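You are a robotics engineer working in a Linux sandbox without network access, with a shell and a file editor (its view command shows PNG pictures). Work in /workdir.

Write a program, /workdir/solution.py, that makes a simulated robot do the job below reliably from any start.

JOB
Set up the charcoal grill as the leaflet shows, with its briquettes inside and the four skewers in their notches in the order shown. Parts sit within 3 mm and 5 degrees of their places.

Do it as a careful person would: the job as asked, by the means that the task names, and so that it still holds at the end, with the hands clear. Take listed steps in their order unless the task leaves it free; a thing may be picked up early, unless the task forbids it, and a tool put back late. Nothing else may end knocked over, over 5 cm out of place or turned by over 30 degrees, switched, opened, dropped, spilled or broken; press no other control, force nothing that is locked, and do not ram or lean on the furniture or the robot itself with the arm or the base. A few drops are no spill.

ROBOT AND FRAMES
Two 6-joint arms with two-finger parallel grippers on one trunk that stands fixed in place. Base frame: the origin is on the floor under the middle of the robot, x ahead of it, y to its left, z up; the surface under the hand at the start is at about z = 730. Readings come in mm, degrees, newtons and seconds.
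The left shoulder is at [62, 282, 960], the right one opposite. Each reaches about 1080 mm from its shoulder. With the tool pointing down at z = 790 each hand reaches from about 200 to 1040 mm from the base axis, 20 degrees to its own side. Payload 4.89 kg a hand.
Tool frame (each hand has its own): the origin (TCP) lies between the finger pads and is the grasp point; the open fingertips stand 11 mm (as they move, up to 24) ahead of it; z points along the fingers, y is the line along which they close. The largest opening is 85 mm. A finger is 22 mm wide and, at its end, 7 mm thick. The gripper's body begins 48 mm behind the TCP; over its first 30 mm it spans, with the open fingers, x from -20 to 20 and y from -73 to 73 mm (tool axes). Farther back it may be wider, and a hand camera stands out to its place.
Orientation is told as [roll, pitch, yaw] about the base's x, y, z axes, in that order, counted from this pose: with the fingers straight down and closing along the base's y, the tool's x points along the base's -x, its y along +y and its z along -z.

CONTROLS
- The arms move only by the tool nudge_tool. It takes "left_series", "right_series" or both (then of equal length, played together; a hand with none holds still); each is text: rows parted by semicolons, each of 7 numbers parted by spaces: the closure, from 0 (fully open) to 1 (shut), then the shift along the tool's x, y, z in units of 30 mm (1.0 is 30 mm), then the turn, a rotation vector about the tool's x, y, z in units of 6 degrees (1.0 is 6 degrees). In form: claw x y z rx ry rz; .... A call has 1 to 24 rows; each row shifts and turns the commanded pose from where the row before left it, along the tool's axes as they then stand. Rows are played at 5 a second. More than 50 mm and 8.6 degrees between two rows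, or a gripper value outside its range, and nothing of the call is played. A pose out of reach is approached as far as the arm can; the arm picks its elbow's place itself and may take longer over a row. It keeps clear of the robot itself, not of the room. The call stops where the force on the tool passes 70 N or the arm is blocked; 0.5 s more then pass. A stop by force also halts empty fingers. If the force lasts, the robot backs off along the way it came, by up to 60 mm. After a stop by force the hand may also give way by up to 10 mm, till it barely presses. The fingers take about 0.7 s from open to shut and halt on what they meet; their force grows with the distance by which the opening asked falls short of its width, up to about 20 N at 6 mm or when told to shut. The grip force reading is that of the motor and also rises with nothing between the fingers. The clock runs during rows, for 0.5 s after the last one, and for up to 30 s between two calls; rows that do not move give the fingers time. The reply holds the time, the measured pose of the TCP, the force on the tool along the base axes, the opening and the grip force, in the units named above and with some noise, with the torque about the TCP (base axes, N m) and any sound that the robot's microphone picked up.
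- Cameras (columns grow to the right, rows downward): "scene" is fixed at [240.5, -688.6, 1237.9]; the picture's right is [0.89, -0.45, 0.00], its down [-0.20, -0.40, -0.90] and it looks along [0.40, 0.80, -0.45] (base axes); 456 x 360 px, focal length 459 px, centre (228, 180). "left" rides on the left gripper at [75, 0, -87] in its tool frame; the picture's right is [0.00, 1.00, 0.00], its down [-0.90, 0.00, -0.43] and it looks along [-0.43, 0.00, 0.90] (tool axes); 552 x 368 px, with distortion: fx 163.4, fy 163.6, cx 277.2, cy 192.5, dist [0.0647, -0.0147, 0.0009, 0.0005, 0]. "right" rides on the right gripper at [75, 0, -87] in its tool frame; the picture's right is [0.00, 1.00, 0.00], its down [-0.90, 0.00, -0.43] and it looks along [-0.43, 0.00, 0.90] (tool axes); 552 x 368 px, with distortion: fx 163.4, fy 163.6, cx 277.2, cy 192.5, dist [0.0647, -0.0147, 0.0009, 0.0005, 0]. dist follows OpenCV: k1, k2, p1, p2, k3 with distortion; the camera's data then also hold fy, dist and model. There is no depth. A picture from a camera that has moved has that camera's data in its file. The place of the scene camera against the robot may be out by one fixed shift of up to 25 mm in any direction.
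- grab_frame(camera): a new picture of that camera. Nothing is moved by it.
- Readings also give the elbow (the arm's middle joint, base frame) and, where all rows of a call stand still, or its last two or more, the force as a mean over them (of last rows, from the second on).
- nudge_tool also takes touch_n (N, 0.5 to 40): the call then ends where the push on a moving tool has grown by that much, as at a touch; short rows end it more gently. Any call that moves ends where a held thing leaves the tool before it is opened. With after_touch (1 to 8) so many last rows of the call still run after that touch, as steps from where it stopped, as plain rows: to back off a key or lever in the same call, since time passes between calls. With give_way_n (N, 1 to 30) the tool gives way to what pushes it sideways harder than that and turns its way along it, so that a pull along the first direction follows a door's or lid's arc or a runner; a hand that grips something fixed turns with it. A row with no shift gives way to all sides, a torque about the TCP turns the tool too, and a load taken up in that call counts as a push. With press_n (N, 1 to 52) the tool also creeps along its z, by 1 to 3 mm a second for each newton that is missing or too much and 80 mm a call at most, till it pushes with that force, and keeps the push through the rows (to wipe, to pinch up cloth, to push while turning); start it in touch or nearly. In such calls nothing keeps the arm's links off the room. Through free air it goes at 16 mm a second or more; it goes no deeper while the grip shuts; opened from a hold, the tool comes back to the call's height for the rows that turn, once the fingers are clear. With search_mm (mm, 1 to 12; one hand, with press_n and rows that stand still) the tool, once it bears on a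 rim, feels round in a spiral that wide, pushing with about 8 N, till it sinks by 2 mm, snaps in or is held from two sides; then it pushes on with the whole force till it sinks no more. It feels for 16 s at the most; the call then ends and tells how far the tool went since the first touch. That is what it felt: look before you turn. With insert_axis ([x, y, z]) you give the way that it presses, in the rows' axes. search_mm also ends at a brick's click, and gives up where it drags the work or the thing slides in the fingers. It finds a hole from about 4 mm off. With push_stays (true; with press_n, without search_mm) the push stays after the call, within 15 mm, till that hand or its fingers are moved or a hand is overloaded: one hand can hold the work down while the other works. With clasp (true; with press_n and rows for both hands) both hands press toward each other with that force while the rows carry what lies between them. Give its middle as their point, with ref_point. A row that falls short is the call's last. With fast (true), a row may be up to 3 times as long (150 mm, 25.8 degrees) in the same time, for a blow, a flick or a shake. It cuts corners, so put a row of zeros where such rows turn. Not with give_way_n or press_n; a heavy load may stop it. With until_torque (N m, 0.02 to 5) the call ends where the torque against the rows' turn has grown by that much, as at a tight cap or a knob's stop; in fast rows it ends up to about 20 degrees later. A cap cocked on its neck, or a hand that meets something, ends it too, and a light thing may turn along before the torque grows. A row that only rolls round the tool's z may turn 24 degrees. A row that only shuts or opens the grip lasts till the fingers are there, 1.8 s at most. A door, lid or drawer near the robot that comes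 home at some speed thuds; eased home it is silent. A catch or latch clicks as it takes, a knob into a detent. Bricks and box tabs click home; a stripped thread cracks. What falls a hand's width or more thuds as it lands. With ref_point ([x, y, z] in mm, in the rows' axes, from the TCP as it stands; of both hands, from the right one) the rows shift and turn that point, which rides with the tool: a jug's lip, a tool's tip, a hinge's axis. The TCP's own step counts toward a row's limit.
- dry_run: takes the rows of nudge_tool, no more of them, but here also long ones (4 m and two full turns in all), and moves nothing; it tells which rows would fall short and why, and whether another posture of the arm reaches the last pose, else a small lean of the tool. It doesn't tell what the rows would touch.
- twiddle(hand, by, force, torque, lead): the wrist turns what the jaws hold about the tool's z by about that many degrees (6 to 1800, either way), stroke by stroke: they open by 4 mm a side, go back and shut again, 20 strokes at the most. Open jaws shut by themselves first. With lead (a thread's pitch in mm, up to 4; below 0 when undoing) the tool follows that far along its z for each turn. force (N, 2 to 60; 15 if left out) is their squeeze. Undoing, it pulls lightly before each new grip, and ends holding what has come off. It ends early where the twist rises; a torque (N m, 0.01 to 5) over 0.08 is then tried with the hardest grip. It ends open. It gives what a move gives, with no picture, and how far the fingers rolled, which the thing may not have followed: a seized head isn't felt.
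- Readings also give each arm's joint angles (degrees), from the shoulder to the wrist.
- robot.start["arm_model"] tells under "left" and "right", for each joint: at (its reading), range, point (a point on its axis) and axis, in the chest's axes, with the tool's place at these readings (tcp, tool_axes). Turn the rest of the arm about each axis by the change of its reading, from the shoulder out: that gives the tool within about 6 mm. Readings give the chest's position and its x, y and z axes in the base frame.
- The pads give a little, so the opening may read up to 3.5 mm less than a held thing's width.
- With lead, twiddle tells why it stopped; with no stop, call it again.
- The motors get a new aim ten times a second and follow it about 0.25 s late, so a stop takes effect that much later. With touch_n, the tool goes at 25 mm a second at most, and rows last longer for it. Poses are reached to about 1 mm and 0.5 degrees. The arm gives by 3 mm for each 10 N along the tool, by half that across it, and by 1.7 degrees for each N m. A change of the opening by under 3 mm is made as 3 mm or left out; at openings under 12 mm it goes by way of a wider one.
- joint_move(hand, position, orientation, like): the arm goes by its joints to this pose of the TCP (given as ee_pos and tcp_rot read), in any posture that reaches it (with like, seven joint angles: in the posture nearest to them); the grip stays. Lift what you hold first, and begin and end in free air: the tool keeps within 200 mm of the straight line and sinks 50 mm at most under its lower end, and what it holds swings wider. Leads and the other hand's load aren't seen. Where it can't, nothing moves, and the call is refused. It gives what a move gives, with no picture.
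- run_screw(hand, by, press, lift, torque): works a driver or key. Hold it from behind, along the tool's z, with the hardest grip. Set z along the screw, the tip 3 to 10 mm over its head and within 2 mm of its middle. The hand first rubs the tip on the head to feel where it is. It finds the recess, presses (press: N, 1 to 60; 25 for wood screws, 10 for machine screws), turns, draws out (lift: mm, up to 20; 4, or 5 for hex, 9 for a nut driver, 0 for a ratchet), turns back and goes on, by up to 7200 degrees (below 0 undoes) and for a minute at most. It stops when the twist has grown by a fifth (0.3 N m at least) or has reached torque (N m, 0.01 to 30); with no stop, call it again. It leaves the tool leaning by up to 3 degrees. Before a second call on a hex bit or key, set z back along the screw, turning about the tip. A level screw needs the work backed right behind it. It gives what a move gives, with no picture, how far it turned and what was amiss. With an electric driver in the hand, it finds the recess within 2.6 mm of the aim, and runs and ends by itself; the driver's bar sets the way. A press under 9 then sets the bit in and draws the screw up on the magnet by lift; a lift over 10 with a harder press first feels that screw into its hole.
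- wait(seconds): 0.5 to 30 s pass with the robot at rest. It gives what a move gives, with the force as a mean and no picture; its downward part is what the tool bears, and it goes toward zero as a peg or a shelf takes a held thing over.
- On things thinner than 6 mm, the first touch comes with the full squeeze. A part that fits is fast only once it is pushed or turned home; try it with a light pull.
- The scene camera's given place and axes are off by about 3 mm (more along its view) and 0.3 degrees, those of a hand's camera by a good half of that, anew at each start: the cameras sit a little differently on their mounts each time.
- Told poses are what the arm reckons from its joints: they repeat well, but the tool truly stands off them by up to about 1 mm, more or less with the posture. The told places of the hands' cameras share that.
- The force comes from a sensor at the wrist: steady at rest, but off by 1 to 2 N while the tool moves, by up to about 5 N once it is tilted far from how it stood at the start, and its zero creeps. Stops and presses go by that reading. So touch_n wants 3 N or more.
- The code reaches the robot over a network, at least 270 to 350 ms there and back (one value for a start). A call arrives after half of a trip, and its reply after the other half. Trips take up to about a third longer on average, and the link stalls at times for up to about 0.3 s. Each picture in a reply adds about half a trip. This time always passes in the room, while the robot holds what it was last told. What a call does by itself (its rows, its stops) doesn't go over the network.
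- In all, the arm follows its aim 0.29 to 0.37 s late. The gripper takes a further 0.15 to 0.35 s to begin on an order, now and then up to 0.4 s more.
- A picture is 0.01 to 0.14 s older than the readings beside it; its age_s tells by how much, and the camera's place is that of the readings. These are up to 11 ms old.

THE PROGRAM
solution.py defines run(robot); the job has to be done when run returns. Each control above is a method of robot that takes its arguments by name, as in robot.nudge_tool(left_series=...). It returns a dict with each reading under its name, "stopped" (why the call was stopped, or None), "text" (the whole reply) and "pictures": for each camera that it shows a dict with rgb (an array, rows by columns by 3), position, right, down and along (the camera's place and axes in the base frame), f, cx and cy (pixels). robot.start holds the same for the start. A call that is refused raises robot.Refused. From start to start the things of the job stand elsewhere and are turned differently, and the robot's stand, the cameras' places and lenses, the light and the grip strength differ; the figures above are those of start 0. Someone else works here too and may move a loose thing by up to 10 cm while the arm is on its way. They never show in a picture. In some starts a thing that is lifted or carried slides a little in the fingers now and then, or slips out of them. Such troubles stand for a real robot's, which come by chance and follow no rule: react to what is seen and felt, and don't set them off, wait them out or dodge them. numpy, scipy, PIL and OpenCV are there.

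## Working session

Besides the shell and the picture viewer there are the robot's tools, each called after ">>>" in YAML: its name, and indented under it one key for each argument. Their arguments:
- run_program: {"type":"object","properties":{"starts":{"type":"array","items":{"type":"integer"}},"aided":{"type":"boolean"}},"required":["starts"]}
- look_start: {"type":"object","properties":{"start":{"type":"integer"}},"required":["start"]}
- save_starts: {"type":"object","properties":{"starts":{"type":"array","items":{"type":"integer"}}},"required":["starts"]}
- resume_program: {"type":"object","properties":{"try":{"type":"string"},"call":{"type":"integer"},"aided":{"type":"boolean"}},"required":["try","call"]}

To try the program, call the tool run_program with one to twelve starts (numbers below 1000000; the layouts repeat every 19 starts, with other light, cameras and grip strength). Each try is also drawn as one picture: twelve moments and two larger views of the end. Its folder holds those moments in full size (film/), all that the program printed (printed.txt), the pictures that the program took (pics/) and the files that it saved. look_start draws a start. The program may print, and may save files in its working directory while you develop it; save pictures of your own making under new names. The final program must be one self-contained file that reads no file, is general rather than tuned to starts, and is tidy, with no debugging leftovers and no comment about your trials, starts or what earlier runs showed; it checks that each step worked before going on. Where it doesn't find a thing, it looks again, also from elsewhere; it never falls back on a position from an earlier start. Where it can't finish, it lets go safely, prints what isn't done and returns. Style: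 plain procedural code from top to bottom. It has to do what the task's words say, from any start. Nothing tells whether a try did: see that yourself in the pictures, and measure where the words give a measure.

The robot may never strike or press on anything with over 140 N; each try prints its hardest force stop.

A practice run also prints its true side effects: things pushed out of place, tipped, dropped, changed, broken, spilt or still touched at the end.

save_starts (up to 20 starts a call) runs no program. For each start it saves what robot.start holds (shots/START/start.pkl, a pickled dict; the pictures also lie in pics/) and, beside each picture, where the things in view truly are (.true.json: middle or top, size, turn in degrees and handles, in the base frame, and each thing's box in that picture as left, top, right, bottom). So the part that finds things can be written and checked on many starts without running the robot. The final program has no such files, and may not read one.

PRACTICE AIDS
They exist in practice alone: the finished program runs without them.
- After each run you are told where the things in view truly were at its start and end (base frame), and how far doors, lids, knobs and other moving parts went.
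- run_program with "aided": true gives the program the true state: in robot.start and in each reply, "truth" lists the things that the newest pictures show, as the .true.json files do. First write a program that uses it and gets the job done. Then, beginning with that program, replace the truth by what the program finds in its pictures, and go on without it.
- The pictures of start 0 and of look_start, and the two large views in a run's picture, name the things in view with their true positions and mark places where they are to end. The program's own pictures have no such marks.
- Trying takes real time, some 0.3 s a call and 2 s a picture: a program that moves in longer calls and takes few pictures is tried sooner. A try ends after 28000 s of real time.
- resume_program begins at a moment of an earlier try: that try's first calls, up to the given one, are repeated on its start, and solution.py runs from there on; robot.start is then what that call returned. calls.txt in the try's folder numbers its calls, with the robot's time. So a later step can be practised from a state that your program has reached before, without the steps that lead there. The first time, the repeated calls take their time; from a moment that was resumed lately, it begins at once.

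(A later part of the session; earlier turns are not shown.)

```bash
cd /workdir && cat src/d_fit.py src/e_search.py
```

```text
# ---------------------------------------------------------------- fitting a model's edges to pictures

def visible_edges(solids, eye, spacing, blockers=()):
    """Points of the outlines and sharp edges seen from the eye, about spacing (radians) apart.

    With them come their directions, and on which side they are brighter where that is known.
    """
    starts, ends, shades = [np.zeros((0, 3))], [np.zeros((0, 3))], [np.zeros(0)]
    for each in solids:
        planes, (a, b, f, g) = each['planes'], each['edges'].T
        front = planes[:, :3] @ eye + planes[:, 3] > 0
        sharp = (planes[f, :3] * planes[g, :3]).sum(1) < 0.45
        shown = (front[f] != front[g]) | (front[f] & sharp)
        starts.append(each['corners'][a[shown]])
        ends.append(each['corners'][b[shown]])
        inner_side = np.sign(np.cross(ends[-1] - eye, starts[-1] - eye) @ (each['corners'].mean(0) - eye))
        shades.append(each['shade'] * inner_side)
    starts, ends = np.vstack(starts), np.vstack(ends)
    shares = np.r_[0, np.cumsum(np.linalg.norm(unit(starts - eye) - unit(ends - eye), axis=1) / spacing + 1e-9)]
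    edge, along = np.divmod(np.interp(np.arange(0.5, shares[-1]), shares, np.arange(len(shares))), 1)
    edge = edge.astype(int)
    points = starts[edge] + along[:, None] * (ends - starts)[edge]
    clear = first_hit([*solids, *blockers], eye, unit(points - eye)) > np.linalg.norm(points - eye, axis=1) - 0.4
    return points[clear], unit(ends - starts)[edge[clear]], np.concatenate(shades)[edge[clear]]


def edge_profiles(view, to_camera, points, directions, shades, offsets):
    """For edge points: how they shift across the edge with the model's pose, and the picture's contrast at offsets."""
    lens = view['lens']
    pixels = project(lens, carried(to_camera, points))
    along = unit(project(lens, carried(to_camera, points + 0.1 * directions)) - pixels)
    across = along[:, ::-1] * [1, -1]
    moved = [project(lens, carried(nudged(to_camera, 0.02 * step), points)) for step in np.eye(6)]
    shifts = np.stack([((each - pixels) * across).sum(1) / 0.02 for each in moved], 1)
    lines = pixels[:, None] + offsets[None, :, None] * across[:, None]
    contrast = sum(sign * sample(view['image'], lines + side * along[:, None] + 0.6 * sign * across[:, None])
                   for side in (-1, 0, 1) for sign in (1, -1))
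    expected = contrast.sum(2) * shades[:, None] >= 0
    return shifts, expected * np.linalg.norm(contrast, axis=2) / 6.24 / (1.5 + view['grain'])


def align(shifts, contrast, offsets, slack, centre, widely):
    """The change of pose that brings the edge points onto the strongest contrast, and the share that finds some."""
    rows, step = np.arange(len(shifts)), offsets[1] - offsets[0]
    strength = contrast ** 2 / (1 + contrast ** 2)
    inner = contrast[:, 1:-1]
    peak = (inner >= contrast[:, :-2]) & (inner > contrast[:, 2:]) & (inner > 0.7)
    bend = np.minimum(contrast[:, :-2] - 2 * inner + contrast[:, 2:], -1e-6)
    peak_at = offsets[1:-1] + step * np.clip(0.5 * (contrast[:, :-2] - contrast[:, 2:]) / bend, -0.5, 0.5)
    scaled = shifts * slack
    leverage = (scaled @ inverse(scaled.T @ scaled + 0.02 * len(rows) * np.eye(6)) * scaled).sum(1)
    importance = 0.4 / len(rows) + 0.6 * leverage / leverage.sum()
    change = np.zeros(6)
    if widely:
        ridges = (peak * (0.7 * strength[:, 1:-1] + 0.3 * inner / (inner + 5))).astype(np.float32)
        random = np.random.default_rng(0)
        for share in (1.0, 0.35, 0.12):
            blur = max(0.7, np.median(np.abs(shifts) @ slack) * share / 6) / step
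            reach = np.arange(-int(2 * blur), int(2 * blur) + 1)
            hills = np.max([np.roll(ridges, k, 1) * np.exp(-0.5 * (k / blur) ** 2) for k in reach], 0)
            trials = np.vstack([change, change + share * slack * random.uniform(-1, 1, (1200, 6))])
            columns = np.clip(np.rint((trials @ shifts.T - offsets[1]) / step).astype(int), 0, hills.shape[1] - 1)
            scores = hills[rows, columns] @ importance - 0.01 * (((trials - centre) / slack) ** 2).sum(1)
            change = trials[scores.argmax()]
    for blur in (1.2, 0.8, 0.6, 0.5, 0.5, 0.5):
        misses = peak_at - (shifts @ change)[:, None]
        merit = peak * strength[:, 1:-1] * np.sqrt(inner) / (1 + (misses / blur) ** 2)
        nearest = merit.argmax(1)
        miss = misses[rows, nearest]
        weight = (peak * strength[:, 1:-1])[rows, nearest] / (1 + (miss / blur) ** 2) ** 2
        weighted = shifts.T * weight * min(2.0, 600 / len(rows))
        change = change + np.linalg.solve(weighted @ shifts + np.diag(slack ** -2.0),
                                          weighted @ miss + (centre - change) / slack ** 2)
    return change, importance @ (peak[rows, nearest] & (np.abs(miss) < 0.9))


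def fit_edges(edges_seen, guess, views, slack):
    """Fits a pose, within about the slack (three shifts, three turns, in its own axes), to the views.

    edges_seen(frame, eye) gives what visible_edges does. Returns the pose and the share of edges found,
    which counts for less where few are in view.
    """
    frame, slack = guess, np.array(slack, float)
    for widely in (True, False):
        tracks = []
        for view in views:
            to_camera = inverse(view['camera']) @ frame
            points, directions, shades = edges_seen(frame, inverse(to_camera)[:3, 3])
            pixels = project(view['lens'], carried(to_camera, points))
            shown = sample(view['free'], pixels[None])[0] > 0.9 if len(points) else []
            if np.sum(shown) >= 8:
                tracks.append((view, to_camera, points[shown], directions[shown], shades[shown]))
        if not tracks:
            return guess, 0.0
        probe = np.vstack([edge_profiles(*track, np.zeros(1))[0] for track in tracks])
        reach = min(45, np.percentile(np.linalg.norm(probe * slack, axis=1), 90)) + 3 if widely else 3
        offsets = np.arange(-reach, reach + 0.1, 0.4)
        shifts, contrast = map(np.vstack, zip(*[edge_profiles(*track, offsets) for track in tracks]))
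        change, found = align(shifts, contrast, offsets, slack, change_between(frame, guess), widely)
        frame = nudged(frame, change)
    return frame, found * min(len(shifts) / 40, 1)


def fit(name, guess, views, slack, blockers=(), pivot=np.eye(4), fittings=()):
    """Fits a thing, with any further solids on it, to the views. The slack counts in the pivot, a frame on it."""
    def edges_seen(frame, eye):
        return visible_edges(solids, eye, 0.012 * np.sqrt(len(views)), placed(inverse(frame), blockers))

    results = []
    for roll in KINDS[name]['rolls']:
        solids = placed(inverse(pivot) @ roll, [*KINDS[name]['solids'], *fittings])
        results.append(fit_edges(edges_seen, guess @ pivot, views, slack))
    frame, found = max(results, key=lambda result: result[1])
    return frame @ inverse(pivot), found


def colour_share(name, frame, views, blockers=()):
    """How much of what should show the thing in the views has its colour."""
    model, shares = KINDS[name], []
    for view in views:
        to_model = inverse(frame) @ view['camera']
        eye, rays = to_model[:3, 3], view['rays'] @ to_model[:3, :3].T
        widest = (unit(model['corners'] - eye) @ unit(-eye)).min()
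        near = (rays @ unit(-eye) > widest) & (view['free'][::2, ::2] > 0.9)
        depth = first_hit(model['solids'], eye, rays[near])
        hit = np.isfinite(depth)
        shown = depth[hit] < first_hit(placed(inverse(frame), blockers), eye, rays[near][hit])
        shares.extend(likeness(model, view['tones'][::2, ::2][near][hit][shown]))
    return np.mean(shares) if len(shares) > 5 else 0.0


def mottling(frame, views, blockers):
    """On how much of a briquette's plain back the views show edges across it, as the bars of a bare grate do."""
    points = np.array([[x, y, 11.7 + z] for x, z, _ in ring(0, 0, 12, 0, 18) for y in range(-18, 19, 2)])
    solids, contrasts = [*KINDS['briquette']['solids'], *placed(inverse(frame), blockers)], []
    for view in views:
        to_camera = inverse(view['camera']) @ frame
        eye = inverse(to_camera)[:3, 3]
        rays = unit(points - eye)
        shown = first_hit(solids, eye, rays) > np.linalg.norm(points - eye, axis=1) - 3
        shown &= sample(view['free'], pixels_of(view, carried(frame, [points])))[0] > 0.9
        across = unit(np.cross(rays, [0, 1, 0]))
        contrasts.extend(edge_profiles(view, to_camera, points, across, np.zeros(len(points)), np.zeros(1))[1][shown])
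    return np.mean(np.greater(contrasts, 0.7)) if contrasts else 0.0


def calibrate_camera(views):
    """The camera's mount, from where the fully open fingers show in its pictures."""
    edges = np.vstack([GRIPPER_EDGES, GRIPPER_EDGES * [1, -1, 1]])
    edges = carried(inverse(CAMERA_MOUNT), edges)
    points = np.vstack([edges[:, 0] + share * (edges[:, 1] - edges[:, 0]) for share in np.arange(0.05, 1, 0.1)])
    directions = np.tile(unit(edges[:, 1] - edges[:, 0]), (10, 1))
    bare = [dict(view, camera=np.eye(4), free=np.ones_like(view['free']), grain=view['grain'] - 0.7) for view in views]
    offset, found = fit_edges(lambda frame, eye: (points, directions, np.zeros(len(points))), np.eye(4), bare,
                              [5, 5, 9, 0.2, 0.2, 0.2])
    return CAMERA_MOUNT @ inverse(offset), found


# ---------------------------------------------------------------- searching the table

CELL = 2.0


def marks(model, tones):
    """Where a plan view shows the model's holes, darker than all round them, or if it has none, its colour."""
    if not model['holes']:
        return np.maximum(likeness(model, tones) - likeness(model, np.zeros(3)), 0)
    brightness = cv2.GaussianBlur(tones[..., 0], (0, 0), 0.6)
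    around = np.min([np.roll(brightness, np.rint(step[:2]).astype(int), (0, 1)) for step in ring(0, 0, 3.6, 0, 8)], 0)
    return cv2.dilate(np.clip((around - brightness) / 0.15, 0, 1), np.ones((3, 3)))


def plan_view(views, bounds, height, model, known=()):
    """The views laid onto a level plane: per cell the edge direction (doubled, two layers) and the model's marks."""
    x0, x1, y0, y1 = bounds
    y, x = np.mgrid[y0:y1:CELL, x0:x1:CELL]
    points = np.dstack([x, y, np.full_like(x, height)])
    layers, weights = np.zeros((*x.shape, 3), np.float32), np.full(x.shape, 2e-3, np.float32)
    for view in views:
        seen = carried(inverse(view['camera']), points)
        pixels = project(view['lens'], seen)
        steepness = (view['camera'][2, 3] - height) / np.linalg.norm(seen, axis=2)
        depths = first_hit(placed(inverse(view['camera']), known), np.zeros(3), view['rays'].reshape(-1, 3))
        bare = sample(np.float32(np.isinf(depths)).reshape(view['rays'].shape[:2]), pixels / 2)
        weight = cv2.erode(np.float32(sample(view['free'], pixels) * bare > 0.9), np.ones((5, 5))) * steepness ** 6
        tones = sample(view['tones'], pixels)
        smooth = cv2.GaussianBlur(tones * np.float32([1, 0.5, 0.5]), (0, 0), 0.5)
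        dy, dx = np.gradient(smooth, axis=(0, 1))
        power = (dx * dx + dy * dy).sum(2) + 0.05 ** 2
        edges = np.dstack([(dx * dx - dy * dy).sum(2) / power, 2 * (dx * dy).sum(2) / power])
        layers += weight[..., None] * np.dstack([edges, marks(model, tones)])
        weights += weight
    return layers / weights[..., None]


def footprint(solids, origin, shape):
    cells = np.zeros(shape, np.uint8)
    for each in solids:
        cv2.fillConvexPoly(cells, cv2.convexHull(np.rint((each['corners'][:, :2] - origin) / CELL).astype(np.int32)), 1)
    return cells


def stencil(solids, marked):
    """What plan_view shows of the solids, as weights for its three layers, and the height at which it shows best."""
    points, directions, _ = visible_edges(solids, np.array([0, 0, 1e4]), 1e-4)
    level = np.percentile(points[:, 2], 40)
    near = np.abs(points[:, 2] - level) < 8
    half = int(np.linalg.norm(points[:, :2], axis=1).max() / CELL) + 8
    doubled = -(directions[near, 0] + 1j * directions[near, 1]) ** 2
    edges = np.zeros((2 * half + 1, 2 * half + 1, 2), np.float32)
    columns, rows = (np.rint(points[near, :2] / CELL).astype(int) + half).T
    edges[rows, columns] = np.c_[doubled.real, doubled.imag]
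    edges = cv2.GaussianBlur(edges, (0, 0), 0.8)
    inside = footprint(marked, (-half * CELL, -half * CELL), edges.shape[:2])
    around = cv2.dilate(inside, np.ones((11, 11))) - cv2.dilate(inside, np.ones((3, 3)))
    colour = inside / inside.sum() - around / around.sum()
    return np.dstack([edges / np.linalg.norm(edges, axis=2).sum(), colour]).astype(np.float32), level


def likely_places(name, rest, views, bounds, taken, count):
    """The best matches of a thing within the bounds; rest gives its height and how it lies, before it is turned."""
    model = KINDS[name]
    weights, level = stencil(placed(rest, model['solids']), placed(rest, model['holes'] or model['solids']))
    margin = weights.shape[0] // 2
    wider = np.array(bounds) + CELL * margin * np.array([-1, 1, -1, 1])
    layers = plan_view(views, wider, level, model, taken)
    front, back, right, left = state['table']
    layers[footprint([box(front + 8, back, right + 14, left - 14, 0, 1)], wider[::2], layers.shape[:2]) == 0] = 0
    layers = cv2.split(layers)
    yaws = np.arange(-90, 90, 3)
    scores = []
    for yaw in yaws:
        turn = cv2.getRotationMatrix2D((margin, margin), -float(yaw), 1)
        a, b, colour = cv2.split(cv2.warpAffine(weights, turn, weights.shape[:2]))
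        cos, sin = np.float32([np.cos(np.radians(2 * yaw)), np.sin(np.radians(2 * yaw))])
        turned = (a * cos - b * sin, a * sin + b * cos, colour)
        scores.append(sum(cv2.matchTemplate(layer, part, cv2.TM_CCORR) for layer, part in zip(layers, turned)))
    best, best_yaw = np.max(scores, 0), yaws[np.argmax(scores, 0)]
    rows, columns = np.nonzero(best == cv2.dilate(best, np.ones((11, 11))))
    order = np.argsort(-best[rows, columns])[:count]
    return [(pose(bounds[0] + CELL * c, bounds[2] + CELL * r, 0, best_yaw[r, c]) @ rest, best[r, c])
            for r, c in zip(rows[order], columns[order])]


def nearest_views(views, frame):
    """The four views that show a place best."""
    def remoteness(view):
        shown = sample(view['free'], pixels_of(view, carried(frame, [[[0, 0, 10]]])))[0, 0]
        return np.linalg.norm(view['camera'][:3, 3] - frame[:3, 3]) + 200 * (1 - shown)

    return sorted(views, key=remoteness)[:4]


def solids_of(things):
    return [each for thing in things for each in placed(thing['pose'], KINDS[thing['name']]['solids'])]


def hulls_of(things):
    return [placed(thing['pose'], [KINDS[thing['name']]['hull']])[0] for thing in things]


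def middle_of(name, frame):
    return carried(frame, KINDS[name]['middle'])


def top_of(thing):
    return carried(thing['pose'], KINDS[thing['name']]['corners'])[:, 2].max()


def most_alike(name, frame, before):
    """Of the poses in which a thing looks the same, the one that is most upright and most like the one before."""
    return max((frame @ each for each in KINDS[name]['symmetries']),
               key=lambda each: 4 * each[2, 2] + np.trace(before[:3, :3].T @ each[:3, :3]))


def neighbours(things, frame, distance=260):
    return [thing for thing in things if np.linalg.norm(thing['pose'][:2, 3] - frame[:2, 3]) < distance]


def judge(name, guess, views, others, slack=(6, 6, 1, 0.3, 0.3, 4)):
    """The fitted pose, with the shares of the thing's edges and of its colour that the views then show.

    The slack counts in level axes through the thing's middle. Edges don't count where the colour is missing,
    nor where the grate shows through a briquette.
    """
    views, blockers = nearest_views(views, guess), solids_of(neighbours(others, guess))
    pivot = inverse(guess) @ pose(*middle_of(name, guess), yaw_of(guess))
    frame, edges = fit(name, guess, views, slack, blockers, pivot)
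    if name in SKEWERS:
        slid = [frame @ pose(shift) for shift in range(-6, 7)]
        frame = max(slid, key=lambda each: colour_share(name, each, views, blockers))
        frame, edges = fit(name, frame, views, np.minimum(slack, 1), blockers, pivot)
    if name == 'briquette' and middle_of(name, frame)[2] > TABLE + 40:
        edges *= np.interp(mottling(frame, views, blockers), (0.18, 0.45), (1, 0))
    colour = colour_share(name, frame, views, blockers)
    return frame, edges * min(colour / 0.1, 1), colour


def usual_rest(name):
    return pose(z=TABLE + HEIGHT_IN[HOLDER.get(name)])


def find(name, views, bounds, others, rest=None):
    """The thing's pose within the bounds (x0, x1, y0, y1), apart from the other things; None if it doesn't show."""
    taken = hulls_of(thing for thing in others if HOLDER.get(name) != thing['name'])
    best, best_merit = None, 0
    for guess, match in likely_places(name, usual_rest(name) if rest is None else rest, views, bounds, taken, 4):
        for turn in KINDS[name]['turns'] if name == 'full rack' else [np.eye(4)]:
            frame, edges, colour = judge(name, guess @ turn, views, others)
            if edges > 0.45 and colour > 0.35 and match + edges + colour > best_merit:
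                best, best_merit = frame, match + edges + colour
    return best
```

```bash
cd /workdir && cat src/e_tumble.py src/f_motion.py
```

```text
# ---------------------------------------------------------------- searching for a part that has fallen

HUNT_REACH = 330


@cache
def outlines(name):
    """For viewing directions all round a part: 48 points a step along its edges, the 48 themselves, 24 on its faces."""
    model, random = KINDS[name], np.random.default_rng(0)
    heights, angles = np.linspace(-0.995, 0.995, 200), 2.39996 * np.arange(200)
    sides = np.c_[np.sqrt(1 - heights ** 2) * np.cos(angles), np.sqrt(1 - heights ** 2) * np.sin(angles), heights]
    solids, seen = placed(pose(*-model['middle']), model['solids']), []
    for eye in 280 * sides:
        points, directions, _ = visible_edges(solids, eye, 0.006)
        rays = unit(random.uniform(-1, 1, (1500, 3)) * np.ptp(model['corners'], axis=0) / 2 - eye)
        depths = first_hit(solids, eye, rays)
        faces = (eye + rays * np.minimum(depths, 999)[:, None])[np.isfinite(depths)]
        kept = np.linspace(0, len(points) - 1, 48).astype(int)
        seen.append(np.vstack([points[kept] + directions[kept], points[kept], np.resize(faces, (24, 3))]))
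    return np.float32(sides), np.float32(seen)


def skin_of(name, frame):
    """Points all over a part at a pose, as balls without size."""
    points = carried(frame @ pose(*KINDS[name]['middle']), outlines(name)[1][::9, 48:].reshape(-1, 3))
    return np.c_[points, np.zeros(len(points))]


def evidence(name, view, others):
    """What a view shows beyond the other things: the distance to an edge of each direction, colour, and depth."""
    eye, tones, shape = view['camera'][:3, 3], view['tones'][::2, ::2], view['free'].shape
    rays = view['rays'].reshape(-1, 3) @ view['camera'][:3, :3].T
    depth, explained = np.full(tones.shape[:2], 9999.0), np.full(tones.shape[:2], likeness(KINDS[name], np.zeros(3)))
    for thing in others:
        reach = first_hit(solids_of([thing]), eye, rays).reshape(depth.shape)
        explained = np.where(reach < depth, likeness(KINDS[thing['name']], tones), explained)
        depth = np.minimum(depth, reach)
    colour = likeness(KINDS[name], tones) * (1.4 - 0.9 * explained) - 0.4
    dx, dy = (cv2.Sobel(view['image'], cv2.CV_32F, *order) * 4 / (1.5 + view['grain']) for order in ((1, 0), (0, 1)))
    edges = cv2.Canny(np.int16(dx), np.int16(dy), 20, 36, L2gradient=True) * (view['free'] > 0.99)
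    across = np.arctan2(2 * (dx * dy).sum(2), (dx * dx - dy * dy).sum(2)) / 2
    known = pixels_of(view, visible_edges(solids_of(others), eye, 0.005)[0])
    bare = np.ones(shape, np.uint8)
    bare[tuple(np.clip(np.rint(known[:, ::-1]).astype(int), 0, np.subtract(shape, 1)).T)] = 0
    edges *= cv2.erode(bare, np.ones((3, 3)))
    distances = [cv2.distanceTransform(np.uint8((edges == 0) | (np.abs(np.cos(across - along)) > 0.3)), cv2.DIST_L2, 3)
                 for along in np.arange(12) * np.pi / 12]
    return {'view': view, 'distances': np.array(distances), 'colour': np.float32(colour),
            'depth': np.float32(depth * (view['free'][::2, ::2] > 0.9))}


def agreement(name, middles, turns, evidences, blur):
    """How well the part explains the evidence, for many places of its middle and turns (matrices) at once."""
    sides, seen = outlines(name)
    total = np.zeros(len(middles))
    for each in evidences:
        camera, (rows, columns) = each['view']['camera'], each['view']['free'].shape
        side = (np.einsum('nji,nj->ni', turns, camera[:3, 3] - middles) @ sides.T).argmax(1)
        points = (seen[side] @ np.float32(turns.transpose(0, 2, 1) @ camera[:3, :3])
                  + np.float32(carried(inverse(camera), middles))[:, None])
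        pixels = project(each['view']['lens'], points)
        along = pixels[:, :48] - pixels[:, 48:96]
        direction = np.rint(np.arctan2(along[..., 1], along[..., 0]) * 12 / np.pi).astype(int) % 12
        x, y = np.moveaxis(np.clip(pixels[:, 48:] + 0.5, 0, [columns - 1, rows - 1]).astype(int), 2, 0)
        shown = np.linalg.norm(points[:, 48:], axis=2) < each['depth'][y // 2, x // 2] + 5
        on_edge = np.exp(-0.5 * (each['distances'][direction, y[:, :48], x[:, :48]] / blur) ** 2)
        in_colour = each['colour'][y[:, 48:] // 2, x[:, 48:] // 2]
        total += ((on_edge - 0.15) * shown[:, :48]).mean(1) + 0.6 * (in_colour * shown[:, 48:]).mean(1)
    return total / len(evidences)


def height_map(things, centre):
    y, x = np.mgrid[-HUNT_REACH:HUNT_REACH:CELL, -HUNT_REACH:HUNT_REACH:CELL]
    rays = unit(np.c_[x.ravel(), y.ravel(), np.full(x.size, -1e5)])
    depths = first_hit(solids_of(things), np.r_[centre, TABLE + 1e5], rays)
    return cv2.erode(np.float32(TABLE + np.maximum(1e5 - depths, 0)).reshape(x.shape), np.ones((3, 3)))


def hunt(name, views, centre, others):
    """Poses in which the part may lie or lean near the centre, the likeliest first: random ones, bettered in steps."""
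    model, random = KINDS[name], np.random.default_rng(0)
    others = neighbours(others, pose(*centre), 400)
    evidences, heights = [evidence(name, view, others) for view in views], height_map(others, centre)
    skin = random.permutation(outlines(name)[1][:, 48:].reshape(-1, 3))[:120]

    def rate(middles, turns, blur):
        points = skin @ np.float32(turns.transpose(0, 2, 1))
        on_map = points[..., :2] + np.float32(middles[:, None, :2] - centre + HUNT_REACH)
        cells = np.clip(on_map / CELL + 0.5, 0, len(heights) - 1).astype(int)
        lowest = (heights[cells[..., 1], cells[..., 0]] - points[..., 2]).max(1)
        middles[:, 2] = np.maximum(middles[:, 2], lowest)
        return agreement(name, middles, turns, evidences, blur) - (middles[:, 2] - lowest) / 150

    def turned(vectors):
        return Rotation.from_rotvec(vectors, degrees=True).as_matrix()

    count = 60000
    middles = np.c_[centre + random.normal(0, 65, (count, 2)), np.zeros(count)]
    turns = (turned(random.normal(0, random.choice([0, 8, 25], (count, 1)), (count, 3)))
             @ turned(random.uniform(0, [0, 0, 360], (count, 3)))
             @ random.choice([rest[:3, :3] for rest in model['rests']], count))
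    scores = np.concatenate([rate(*batch, 6) for batch in zip(np.split(middles, 12), np.split(turns, 12))])
    girths = np.hypot(*[np.roll(np.ptp(skin, axis=0), k) for k in (1, 2)])
    for kept, blur, step, rounds in ((3000, 5, 7, 10), (1000, 3, 4, 25), (300, 2, 2, 40), (80, 1.2, 1, 60)):
        best = np.argsort(-scores)[:kept]
        middles, turns = middles[best], turns[best]
        scores = rate(middles, turns, blur)
        for _ in range(rounds):
            steps = random.normal(0, step, (kept, 6)) * (random.random((kept, 6)) < 0.5)
            new_middles, new_turns = middles + steps[:, :3], turns @ turned(steps[:, 3:] * 80 / girths)
            new_scores = rate(new_middles, new_turns, blur)
            better = new_scores > scores
            middles[better], turns[better], scores[better] = new_middles[better], new_turns[better], new_scores[better]
    frames = np.tile(np.eye(4), (len(scores), 1, 1))
    frames[:, :3, :3], frames[:, :3, 3] = turns, middles
    return frames[np.argsort(-scores)] @ pose(*-model['middle'])

# ---------------------------------------------------------------- moving the arms

TRAVEL_HEIGHT = 128.0
# The units of a row of nudge_tool; the tool's x and z point the other way than those of a hand's frame.
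ROW_UNITS = np.array([-30, 30, -30, -6, 6, -6])


def balls_along(start, end, radius, count):
    return np.c_[np.linspace(start, end, count), np.full(count, radius)]


@cache
def gripper_balls(opening):
    y, tip = opening / 2, -finger_reach(opening)
    finger = np.vstack([balls_along((x, y + 3.8, tip + 3.8), (x, y + 3.8, tip + 38), 4.0, 8)
                        for x in (-7.5, -2.5, 2.5, 7.5)]
                       + [balls_along((x, y + 7, tip + 18), (x, y + 8, tip + 38), 6.0, 4) for x in (-5, 5)]
                       + [balls_along((x, y + 8, tip + 44), (x, y + 25, tip + 52), 8.0, 4) for x in (-7, 7)]
                       + [balls_along((x, y + 8, tip + 46), (x, 14, 78), 9.0, 5) for x in (-11, 11)]
                       + [balls_along((0, y + 22, tip + 58), (0, 55, 78), 15.0, 3)])
    body = np.vstack([balls_along((0, 0, 90), (0, 0, 190), 42.0, 5),
                      [[-75, 0, 90, 22], [-80, 0, 104, 32], [-50, 0, 110, 25], [42, 0, 110, 25]]])
    return np.vstack([finger, finger * [1, -1, 1, 1], body])


def hand_balls(frame, opening, load):
    """The hand at a pose, as balls. The load is given by its corners, in the hand's frame."""
    balls = np.vstack([gripper_balls(opening), np.c_[np.reshape(load, (-1, 3)), np.zeros(len(load))]])
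    return np.c_[carried(frame, balls[:, :3]), balls[:, 3]]


def posture(hand, frame):
    """The arm with its elbow up: heading, roll of the last joint, distance from shoulder to wrist, links as balls."""
    side, up = SIDE[hand], frame[:3, 2]
    foot, wrist = np.array([60, 420 * side, 960]), frame[:3, 3] + 242 * up
    span = wrist - foot
    heading = np.arctan2(span[1], span[0]) + side * np.arcsin(min(134 / np.hypot(*span[:2]), 1))
    ahead, left = np.array([np.cos(heading), np.sin(heading), 0]), np.array([-np.sin(heading), np.cos(heading), 0])
    link = unit(np.cross(left, up))
    bend = wrist - 100 * link
    forward, upward = (bend - foot) @ ahead, bend[2] - foot[2]
    stretch = np.hypot(forward, upward)
    rise = np.arctan2(upward, forward) + np.arccos(min((425 ** 2 + stretch ** 2 - 392 ** 2) / (850 * stretch), 1))
    elbow = foot + 425 * (np.cos(rise) * ahead + [0, 0, np.sin(rise)]) - 7 * side * left
    outer = bend + 127 * side * left
    links = np.vstack([balls_along(elbow, outer, 60.0, 7), balls_along(outer, bend, 58.0, 3),
                       balls_along(bend, wrist, 56.0, 3)])
    roll = np.arctan2(frame[:3, 0] @ np.cross(up, link), frame[:3, 0] @ link)
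    return np.degrees(heading), np.degrees(roll), stretch, links


def room_solids():
    """Table, side wall, back wall, the shelf on it, the counter to the right, and the leaflet."""
    front, back, right, left = state['table']
    leaflets = [thing for thing in state['things'] if thing['name'] == 'leaflet']
    return [box(front, back, right, left, 0, TABLE), box(-500, back, left, left + 200, 0, 2000),
            box(back, back + 200, -1000, left, 0, 2000), box(front + 500, back, right + 130, left, 1235, 1265),
            box(front - 100, back, -1000, right, 0, 900), *solids_of(leaflets)]


def freedom(hand, frame, opening, obstacles, load=()):
    """How much room the arm has at a pose, in mm at the fingers; negative if it can't be there."""
    _, roll, stretch, links = posture(hand, frame)
    limits = min((808 - stretch) / 4, (171 - abs(roll)) / 2)
    if limits < 0:
        return limits
    return min(limits, (clearance(links, obstacles) - 10) / 4, clearance(hand_balls(frame, opening, load), obstacles))


def travel_pose(frame, opening, load=()):
    """The pose, raised or lowered until the hand and its load pass over everything on the table."""
    balls, standing = hand_balls(frame, opening, load), others_than(state['held'] and state['held']['thing'])
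    tops = [top_of(thing) + 18 for thing in standing if thing['name'] != 'leaflet']
    return raised(frame, max([TABLE + TRAVEL_HEIGHT, *tops]) - (balls[:, 2] - balls[:, 3]).min())


def drawn_back(frame, height):
    """The hand's pose that much higher; over the first stretch the pads keep to their planes."""
    closing = frame[:3, 1]
    return pose(*min(height, 30) * unit([0, 0, 1] - closing[2] * closing)) @ raised(frame, max(height - 30, 0))


def coordinates(hand, frame):
    """Position, lean and turn of a pose; the turn is counted so that the last joint stays within its range."""
    axis = np.cross([0, 0, 1], frame[:3, 2])
    lean = unit(axis) * np.degrees(np.arctan2(np.linalg.norm(axis), frame[2, 2]))
    turn = yaw_of(nudged(np.eye(4), [0, 0, 0, *-lean]) @ frame)
    heading, roll = posture(hand, frame)[:2]
    return np.r_[frame[:3, 3], lean[:2], turn + 360 * round((heading + roll - turn) / 360)]


def pose_at(values):
    return nudged(pose(*values[:3]), [0, 0, 0, *values[3:5], 0]) @ pose(yaw=values[5])


def path(first, last, step=42.0):
    """Poses between two sets of coordinates, one for each row, starting and ending gently."""
    span = last - first
    shift, turn = np.linalg.norm(span[:3]), np.linalg.norm(span[3:5]) + abs(span[5])
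    count = int(np.ceil(1.3 * max(shift / step, turn / 8, 0.5)))
    shares = np.arange(1, count + 1) / count
    return [pose_at(first + span * share) for share in shares - 0.045 * np.sin(2 * np.pi * shares)]


def read_pose(hand):
    roll, pitch, yaw = state['reply'][hand + '_tcp_rot']
    return pose(*state['reply'][hand + '_ee_pos'], yaw, pitch, roll)


def width(hand):
    return state['reply'][hand + '_grip_width']


def holding(plan):
    return max(plan['across'] - 6, plan['squeeze'] + 0.9) < width(plan['hand']) < plan['across'] + 3


def play(hand, frames, still=2, **options):
    """Takes the hand through the poses, one a row. Returns why it stopped short, or None."""
    closure = 1 - state['opening'][hand] / FULL_OPENING
    frames = frames + [[state['aim'][hand], *frames][-1]] * still
    for first in range(0, len(frames), 24):
        aims = frames[first:first + 24]
        changes = [change_between(a, b) for a, b in zip([state['aim'][hand], *aims], aims)]
        rows = [' '.join('%.5f' % value for value in (closure, *change / ROW_UNITS)) for change in changes]
        state['reply'] = state['robot'].nudge_tool(**{hand + '_series': '; '.join(rows)}, **options)
        stopped = state['reply']['stopped']
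        if not stopped and np.any(np.abs(change_between(aims[-1], read_pose(hand))) > [15, 15, 15, 5, 5, 5]):
            stopped = 'fell short'
        slipped = state['held'] and ('left the tool' in (stopped or '') or not holding(state['held']))
        state['aim'][hand] = read_pose(hand) if stopped else aims[-1]
        if slipped:
            raise Slipped
        if stopped:
            return stopped
    return None


def move(hand, goal, step=42.0, **options):
    return play(hand, path(coordinates(hand, state['aim'][hand]), coordinates(hand, goal), step), **options)


def set_opening(hand, opening):
    state['opening'][hand] = opening
    if play(hand, [], still=4):
        play(hand, [], still=4)


def open_space(hand):
    """A place over the table where the arm is free to turn."""
    _, _, right, left = state['table']
    return np.array([520, min(300, left - 330) if hand == 'left' else max(-150, right + 250)])


def travel(hand, goal, load=()):
    """Goes to the goal over the things on the table, by the way that leaves enough room."""
    first, last = coordinates(hand, state['aim'][hand]), coordinates(hand, goal)
    safe = max(travel_pose(frame, width(hand), load)[2, 3] for frame in [state['aim'][hand], *path(first, last)])
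    start, end = (np.r_[each[:2], max(each[2], safe), each[3:]] for each in (first, last))
    middle, obstacles, best, best_room = open_space(hand), room_solids(), None, -np.inf
    turn_first, turn_last = [np.r_[start[:3], end[3:]]], [np.r_[end[:3], start[3:]]]
    for way in ([], turn_first, turn_last, [np.r_[middle, start[2:]], np.r_[middle, end[2:]]]):
        stops = [first, start, *way, end, last]
        frames = [frame for a, b in zip(stops, stops[1:]) if np.abs(b - a).max() > 0.01 for frame in path(a, b)]
        room = min((freedom(hand, frame, width(hand), obstacles, load) for frame in frames), default=0)
        if room > best_room + 0.5:
            best, best_room = frames, room
        if room > 8:
            break
    if best_room < -8:
        raise Trouble('the %s arm finds no free way' % hand)
    if play(hand, best):
        raise Trouble('the %s arm was stopped on its way' % hand)


def look(hand):
    picture = state['robot'].grab_frame(camera=hand)['pictures'][hand]
    state['aim'][hand] = told_camera(picture) @ inverse(state['told mount'][hand])
    return make_view(hand, picture, state['aim'][hand], width(hand))


def look_from(hand, goal):
    """A picture from the pose, or from as near to it as the arm has room."""
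    nearer = (pose(*share * (open_space(hand) - goal[:2, 3])) @ goal for share in np.linspace(0, 1, 21))
    travel(hand, next((frame for frame in nearer if freedom(hand, frame, width(hand), room_solids()) > 2), goal))
    return look(hand)


def told_camera(picture):
    camera, axes = pose(*picture['position']), np.transpose([picture['right'], picture['down'], picture['along']])
    camera[:3, :3] = Rotation.from_matrix(axes).as_matrix()
    return camera


def take_turn(hand):
    """Parks the other arm, high and out of the way."""
    for other in SIDE:
        if other != hand and state['parked'] != other:
            park(other)
            state['parked'] = other


def park(hand):
    travel(hand, pose(345, min(state['table'][3] - 220, 480) if hand == 'left' else -400, 1080))
```

```bash
cd /workdir && cat src/g_task.py src/g_update.py
```

```text
# ---------------------------------------------------------------- learning the room

def measure_table():
    """Calibrates both cameras and finds the table's front edge and the wall at its left."""
    views = []
    for hand in SIDE:
        first = state['robot'].start['pictures'][hand]
        _, y, z = state['aim'][hand][:3, 3]
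        own = [make_view(hand, first, state['aim'][hand], width(hand))]
        move(hand, pose(500, y, max(z, 1020)))
        own.append(look(hand))
        state['mount'][hand], found = calibrate_camera(own)
        state['white'][hand] = np.mean([view['table'][1:] for view in own], 0)
        if found < 0.7:
            raise Trouble('the %s camera does not show its fingers' % hand)
        views += [dict(view, camera=view['where'] @ state['mount'][hand]) for view in own]
    xs, ys = np.arange(200, 760, CELL), np.arange(-200, 900, CELL)
    edges = plan_view(views, (200, 760, -200, 900), TABLE, KINDS['pan'])[..., 0]
    front = farthest_line(xs, np.percentile(edges[ys < 500], 25, axis=0))
    left = farthest_line(ys, np.percentile(-edges[:, xs > front + 20], 30, axis=1) * (ys > 450))
    state['table'] = front, front + TABLE_DEPTH, left - TABLE_WIDTH, left


def farthest_line(positions, strengths):
    if strengths.max() < 0.15:
        raise Trouble('the edges of the table do not show')
    last = np.flatnonzero(strengths > 0.6 * strengths.max())[-1]
    return positions[np.argmax(strengths * (np.abs(positions - positions[last]) < 10))]


def survey(shift=0.0):
    """Pictures of the whole table."""
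    front, _, _, left = state['table']
    views = []
    for hand, lanes in (('right', (left - 790, left - 590)), ('left', (left - 400, left - 195))):
        take_turn(hand)
        for lane, order in zip(lanes, (1, -1)):
            for x, pitch in [(130, 0), (280, 0), (415, -15)][::order]:
                views.append(look_from(hand, pose(front + x - shift, lane - shift, 920, pitch=pitch)))
    return views


def whole_table():
    front, _, right, left = state['table']
    return front + 15, front + 620, right + 20, left - 20


def find_everything():
    wanted = [name for name, count in COUNTS.items() for _ in range(count)]
    for shift in (0, 60):
        views = survey(shift)
        for name in list(wanted):
            frame = find(name, views, whole_table(), state['things'])
            if frame is not None:
                wanted.remove(name)
                members = {'full rack': [('rack', np.eye(4))] + WALL_SLOTS, 'leaflet foot': [('leaflet', np.eye(4))]}
                state['things'] += [{'name': member, 'pose': frame @ offset, 'rest': usual_rest(member), 'place': None,
                                     'fallen': False, 'misses': 0, 'tries': 0, 'failed grips': []}
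                                    for member, offset in members.get(name, [(name, np.eye(4))])]
        if not wanted:
            return
    raise Trouble('not found: ' + ', '.join(wanted))


def the(name):
    return next(thing for thing in state['things'] if thing['name'] == name)


def others_than(*left_out):
    return [thing for thing in state['things'] if not any(thing is each for each in left_out)]


# ---------------------------------------------------------------- keeping track of the things

def levelled(thing):
    """The thing's pose, at the height and in the attitude in which it rests."""
    return pose(*thing['pose'][:2, 3], 0, yaw_of(thing['pose'] @ inverse(thing['rest']))) @ thing['rest']


def settle(thing, frame, anew=False):
    """Notes a thing's new pose, with the base's also those of the parts in it. Anew: it rests in another way now."""
    thing['pose'] = frame
    if anew:
        thing['rest'] = pose(*-frame[:2, 3]) @ frame
    for each in state['things']:
        if each['place'] is not None and thing['name'] == 'base':
            each['pose'] = frame @ each['place']


def sight(thing, view):
    """Brings a thing's pose up to date from a view; False if it doesn't show where it was."""
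    frame, edges, _ = judge(thing['name'], levelled(thing), [view], others_than(thing), (6, 6, 0.7, 0.3, 0.3, 4))
    if edges > 0.5:
        settle(thing, frame)
    return edges > 0.5


def stands_out(part):
    return part['place'] is not None and top_of(part) > TABLE + 85


def sight_base(views, slack=(4, 4, 0.7, 0.3, 0.3, 2)):
    """Like sight, for the base together with the walls and rails that it carries."""
    base = the('base')
    fitted = [thing for thing in state['things'] if stands_out(thing)]
    blockers = solids_of(neighbours(others_than(base, *fitted), base['pose']))
    frame, edges = fit('base', levelled(base), views, slack, blockers,
                       fittings=solids_of(dict(thing, pose=thing['place']) for thing in fitted))
    if edges > 0.45:
        settle(base, frame)
    return edges > 0.45


def look_round(centre):
    """Pictures of a place on the table from four sides, taken by the arm that reaches it well."""
    hand = min(SIDE, key=lambda each: max(posture(each, pose(*centre, 900))[2], 680) + 20 * (each == state['parked']))
    take_turn(hand)
    set_opening(hand, 0)
    heading = posture(hand, pose(*centre, 900))[0]
    return [look_from(hand, raised(travel_pose(pose(*centre, 0, heading + turn) @ pose(-20, pitch=-15), 0), 30))
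            for turn in (-135, -45, 45, 135)]


def resting(name, frame):
    """The pose nearest to this one in which a part lies still on the table or in its holder."""
    corners, middle = KINDS[name]['corners'], middle_of(name, frame)
    pairs = [(frame @ each, pose(*middle[:2], 0, yaw_of(frame @ each @ inverse(rest))) @ rest)
             for each in KINDS[name]['symmetries'] for rest in [usual_rest(name), *KINDS[name]['rests']]]
    distances = [np.linalg.norm(carried(now, corners) - carried(then, corners), axis=1).max() for now, then in pairs]
    return pairs[np.argmin(distances)][1]


def free_places(name):
    taken = [thing['place'] for thing in state['things'] if thing['name'] == name and thing['place'] is not None]
    return [place @ turn for place in PLACES[name][0] for turn in KINDS[name]['turns']
            if all(np.linalg.norm((other - place)[:3, 3]) > 10 for other in taken)]


def on_table(points):
    front, back, right, left = state['table']
    return np.all((points[..., :2] > [front, right]) & (points[..., :2] < [back, left]))


def to_be_checked(part, beside):
    """Guides, pegs and walls keep most fitted parts in their places; they are checked only with the base."""
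    exposed = SKEWERS + ('briquette',) * bool(free_places('long wall'))
    return part['place'] is None or part['name'] in exposed or beside['name'] == 'base' and stands_out(part)


def locate(thing, views, centre, others):
    """Notes where a part near the centre is: in a place in the base, at rest, or anyhow. Tells how well it shows."""
    name, base = thing['name'], the('base')['pose']
    trust, thing['place'] = 0.3 if thing['place'] is not None else 0.1, None
    guesses = []
    for guess in hunt(name, views, centre, others):
        guess = most_alike(name, guess, thing['pose'])
        if on_table(middle_of(name, guess)) and all(difference(other, guess) > 6 for other in guesses):
            guesses.append(guess)
    trials = [(guess, (4, 4, 4, 4, 4, 4), 0, None) for guess in guesses[:6]]
    trials += [(thing['pose'] @ pose(roll=lean), (4, 4, 4, 4, 4, 4), 0, None) for lean in range(-24, 25, 8)
               if 'wall' in name]
    trials += [(most_alike(name, resting(name, guess), thing['pose']), (5, 5, 0.3, 0.3, 0.3, 4), 0.1, None)
               for guess in guesses[:3]]
    trials += [(base @ place, (1.5, 1.5, 0.5, 0.3, 0.3, 1), trust, place) for place in free_places(name)
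               if np.linalg.norm((base @ place)[:2, 3] - centre) < 140]
    results = [(0, 0, thing['pose'], None)]
    for guess, slack, bonus, place in trials:
        frame, edges, colour = judge(name, guess, views, others, slack)
        gap = max(clearance(skin_of(name, frame @ roll), solids_of(others)) for roll in KINDS[name]['rolls'])
        overlap = max(-2 - gap, 0) if place is None else 0
        results.append((edges + 0.3 * colour + bonus - overlap / 10, edges + 0.3 * colour, frame, place))
    _, merit, frame, thing['place'] = max(results, key=lambda result: result[0])
    settle(thing, raised(frame, max(TABLE - carried(frame, KINDS[name]['corners'])[:, 2].min(), 0)), anew=True)
    return merit


def relocate(thing, views):
    """Looks for the base or a holder, which stay level, near where it was."""
    name, (x, y) = thing['name'], thing['pose'][:2, 3]
    apart = [each for each in others_than(thing) if each['place'] is None and HOLDER.get(each['name']) != name]
    frame = find(name, views, (x - 130, x + 130, y - 130, y + 130), apart)
    if frame is not None:
        settle(thing, most_alike(name, frame, thing['pose']))
    return frame is not None


def shows(thing, views):
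    """Whether a thing shows about where it was; a loose one is brought up to date."""
    if thing['name'] == 'base':
        return sight_base(views, (12, 12, 0.7, 0.3, 0.3, 6))
    if thing['place'] is not None:
        return judge(thing['name'], thing['pose'], views, others_than(thing), (2, 2, 0.7, 0.3, 0.3, 2))[1] > 0.55
    frame, edges, _ = judge(thing['name'], levelled(thing), views, others_than(thing), (10, 10, 0.7, 0.3, 0.3, 6))
    if edges > 0.55:
        settle(thing, frame)
    return edges > 0.55


def search_table(thing):
    """Notes where on the whole table a thing may be."""
    views = survey()
    for rest in [usual_rest(thing['name']), *KINDS[thing['name']]['rests']]:
        frame = find(thing['name'], views, whole_table(), others_than(thing), rest)
        if frame is not None:
            thing['place'] = None
            settle(thing, frame, anew=True)
            return


def take_stock(thing):
    """Looks round a thing that isn't where it should be, and brings it and its neighbours up to date.

    Loose parts of its own kind that have moved too are first told from it one by one.
    """
    findings = []
    for attempt in range(4):
        if attempt == 2:
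            search_table(thing)
        centre = middle_of(thing['name'], thing['pose'])[:2]
        views = look_round(centre)
        near = neighbours(others_than(thing, the('leaflet')), pose(*centre), 200)
        for each in near:
            if each['name'] not in PLACES and not shows(each, views):
                relocate(each, views)
        doubted = [each for each in near
                   if each['name'] in PLACES and to_be_checked(each, thing) and not shows(each, views)]
        alike = [thing] + [each for each in doubted if each['name'] == thing['name'] and each['place'] is None]
        for index, each in enumerate(alike if len(alike) > 1 else []):
            locate(each, views, centre, others_than(*alike[index:]))
        if thing['name'] in PLACES:
            merit = locate(thing, views, centre, others_than(thing))
        else:
            merit = float(shows(thing, views) or relocate(thing, views))
        for each in doubted:
            if not shows(each, views):
                locate(each, views, middle_of(each['name'], each['pose'])[:2], others_than(each))
        if merit > 0.75 and (attempt or np.linalg.norm(middle_of(thing['name'], thing['pose'])[:2] - centre) < 80):
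            return
        findings.append((merit, dict(thing)))
    merit, likeliest = max(findings, key=lambda finding: finding[0])
    if merit < 0.55:
        thing['place'] = None
        raise Trouble('the %s is lost' % thing['name'])
    thing.update(likeliest)
```

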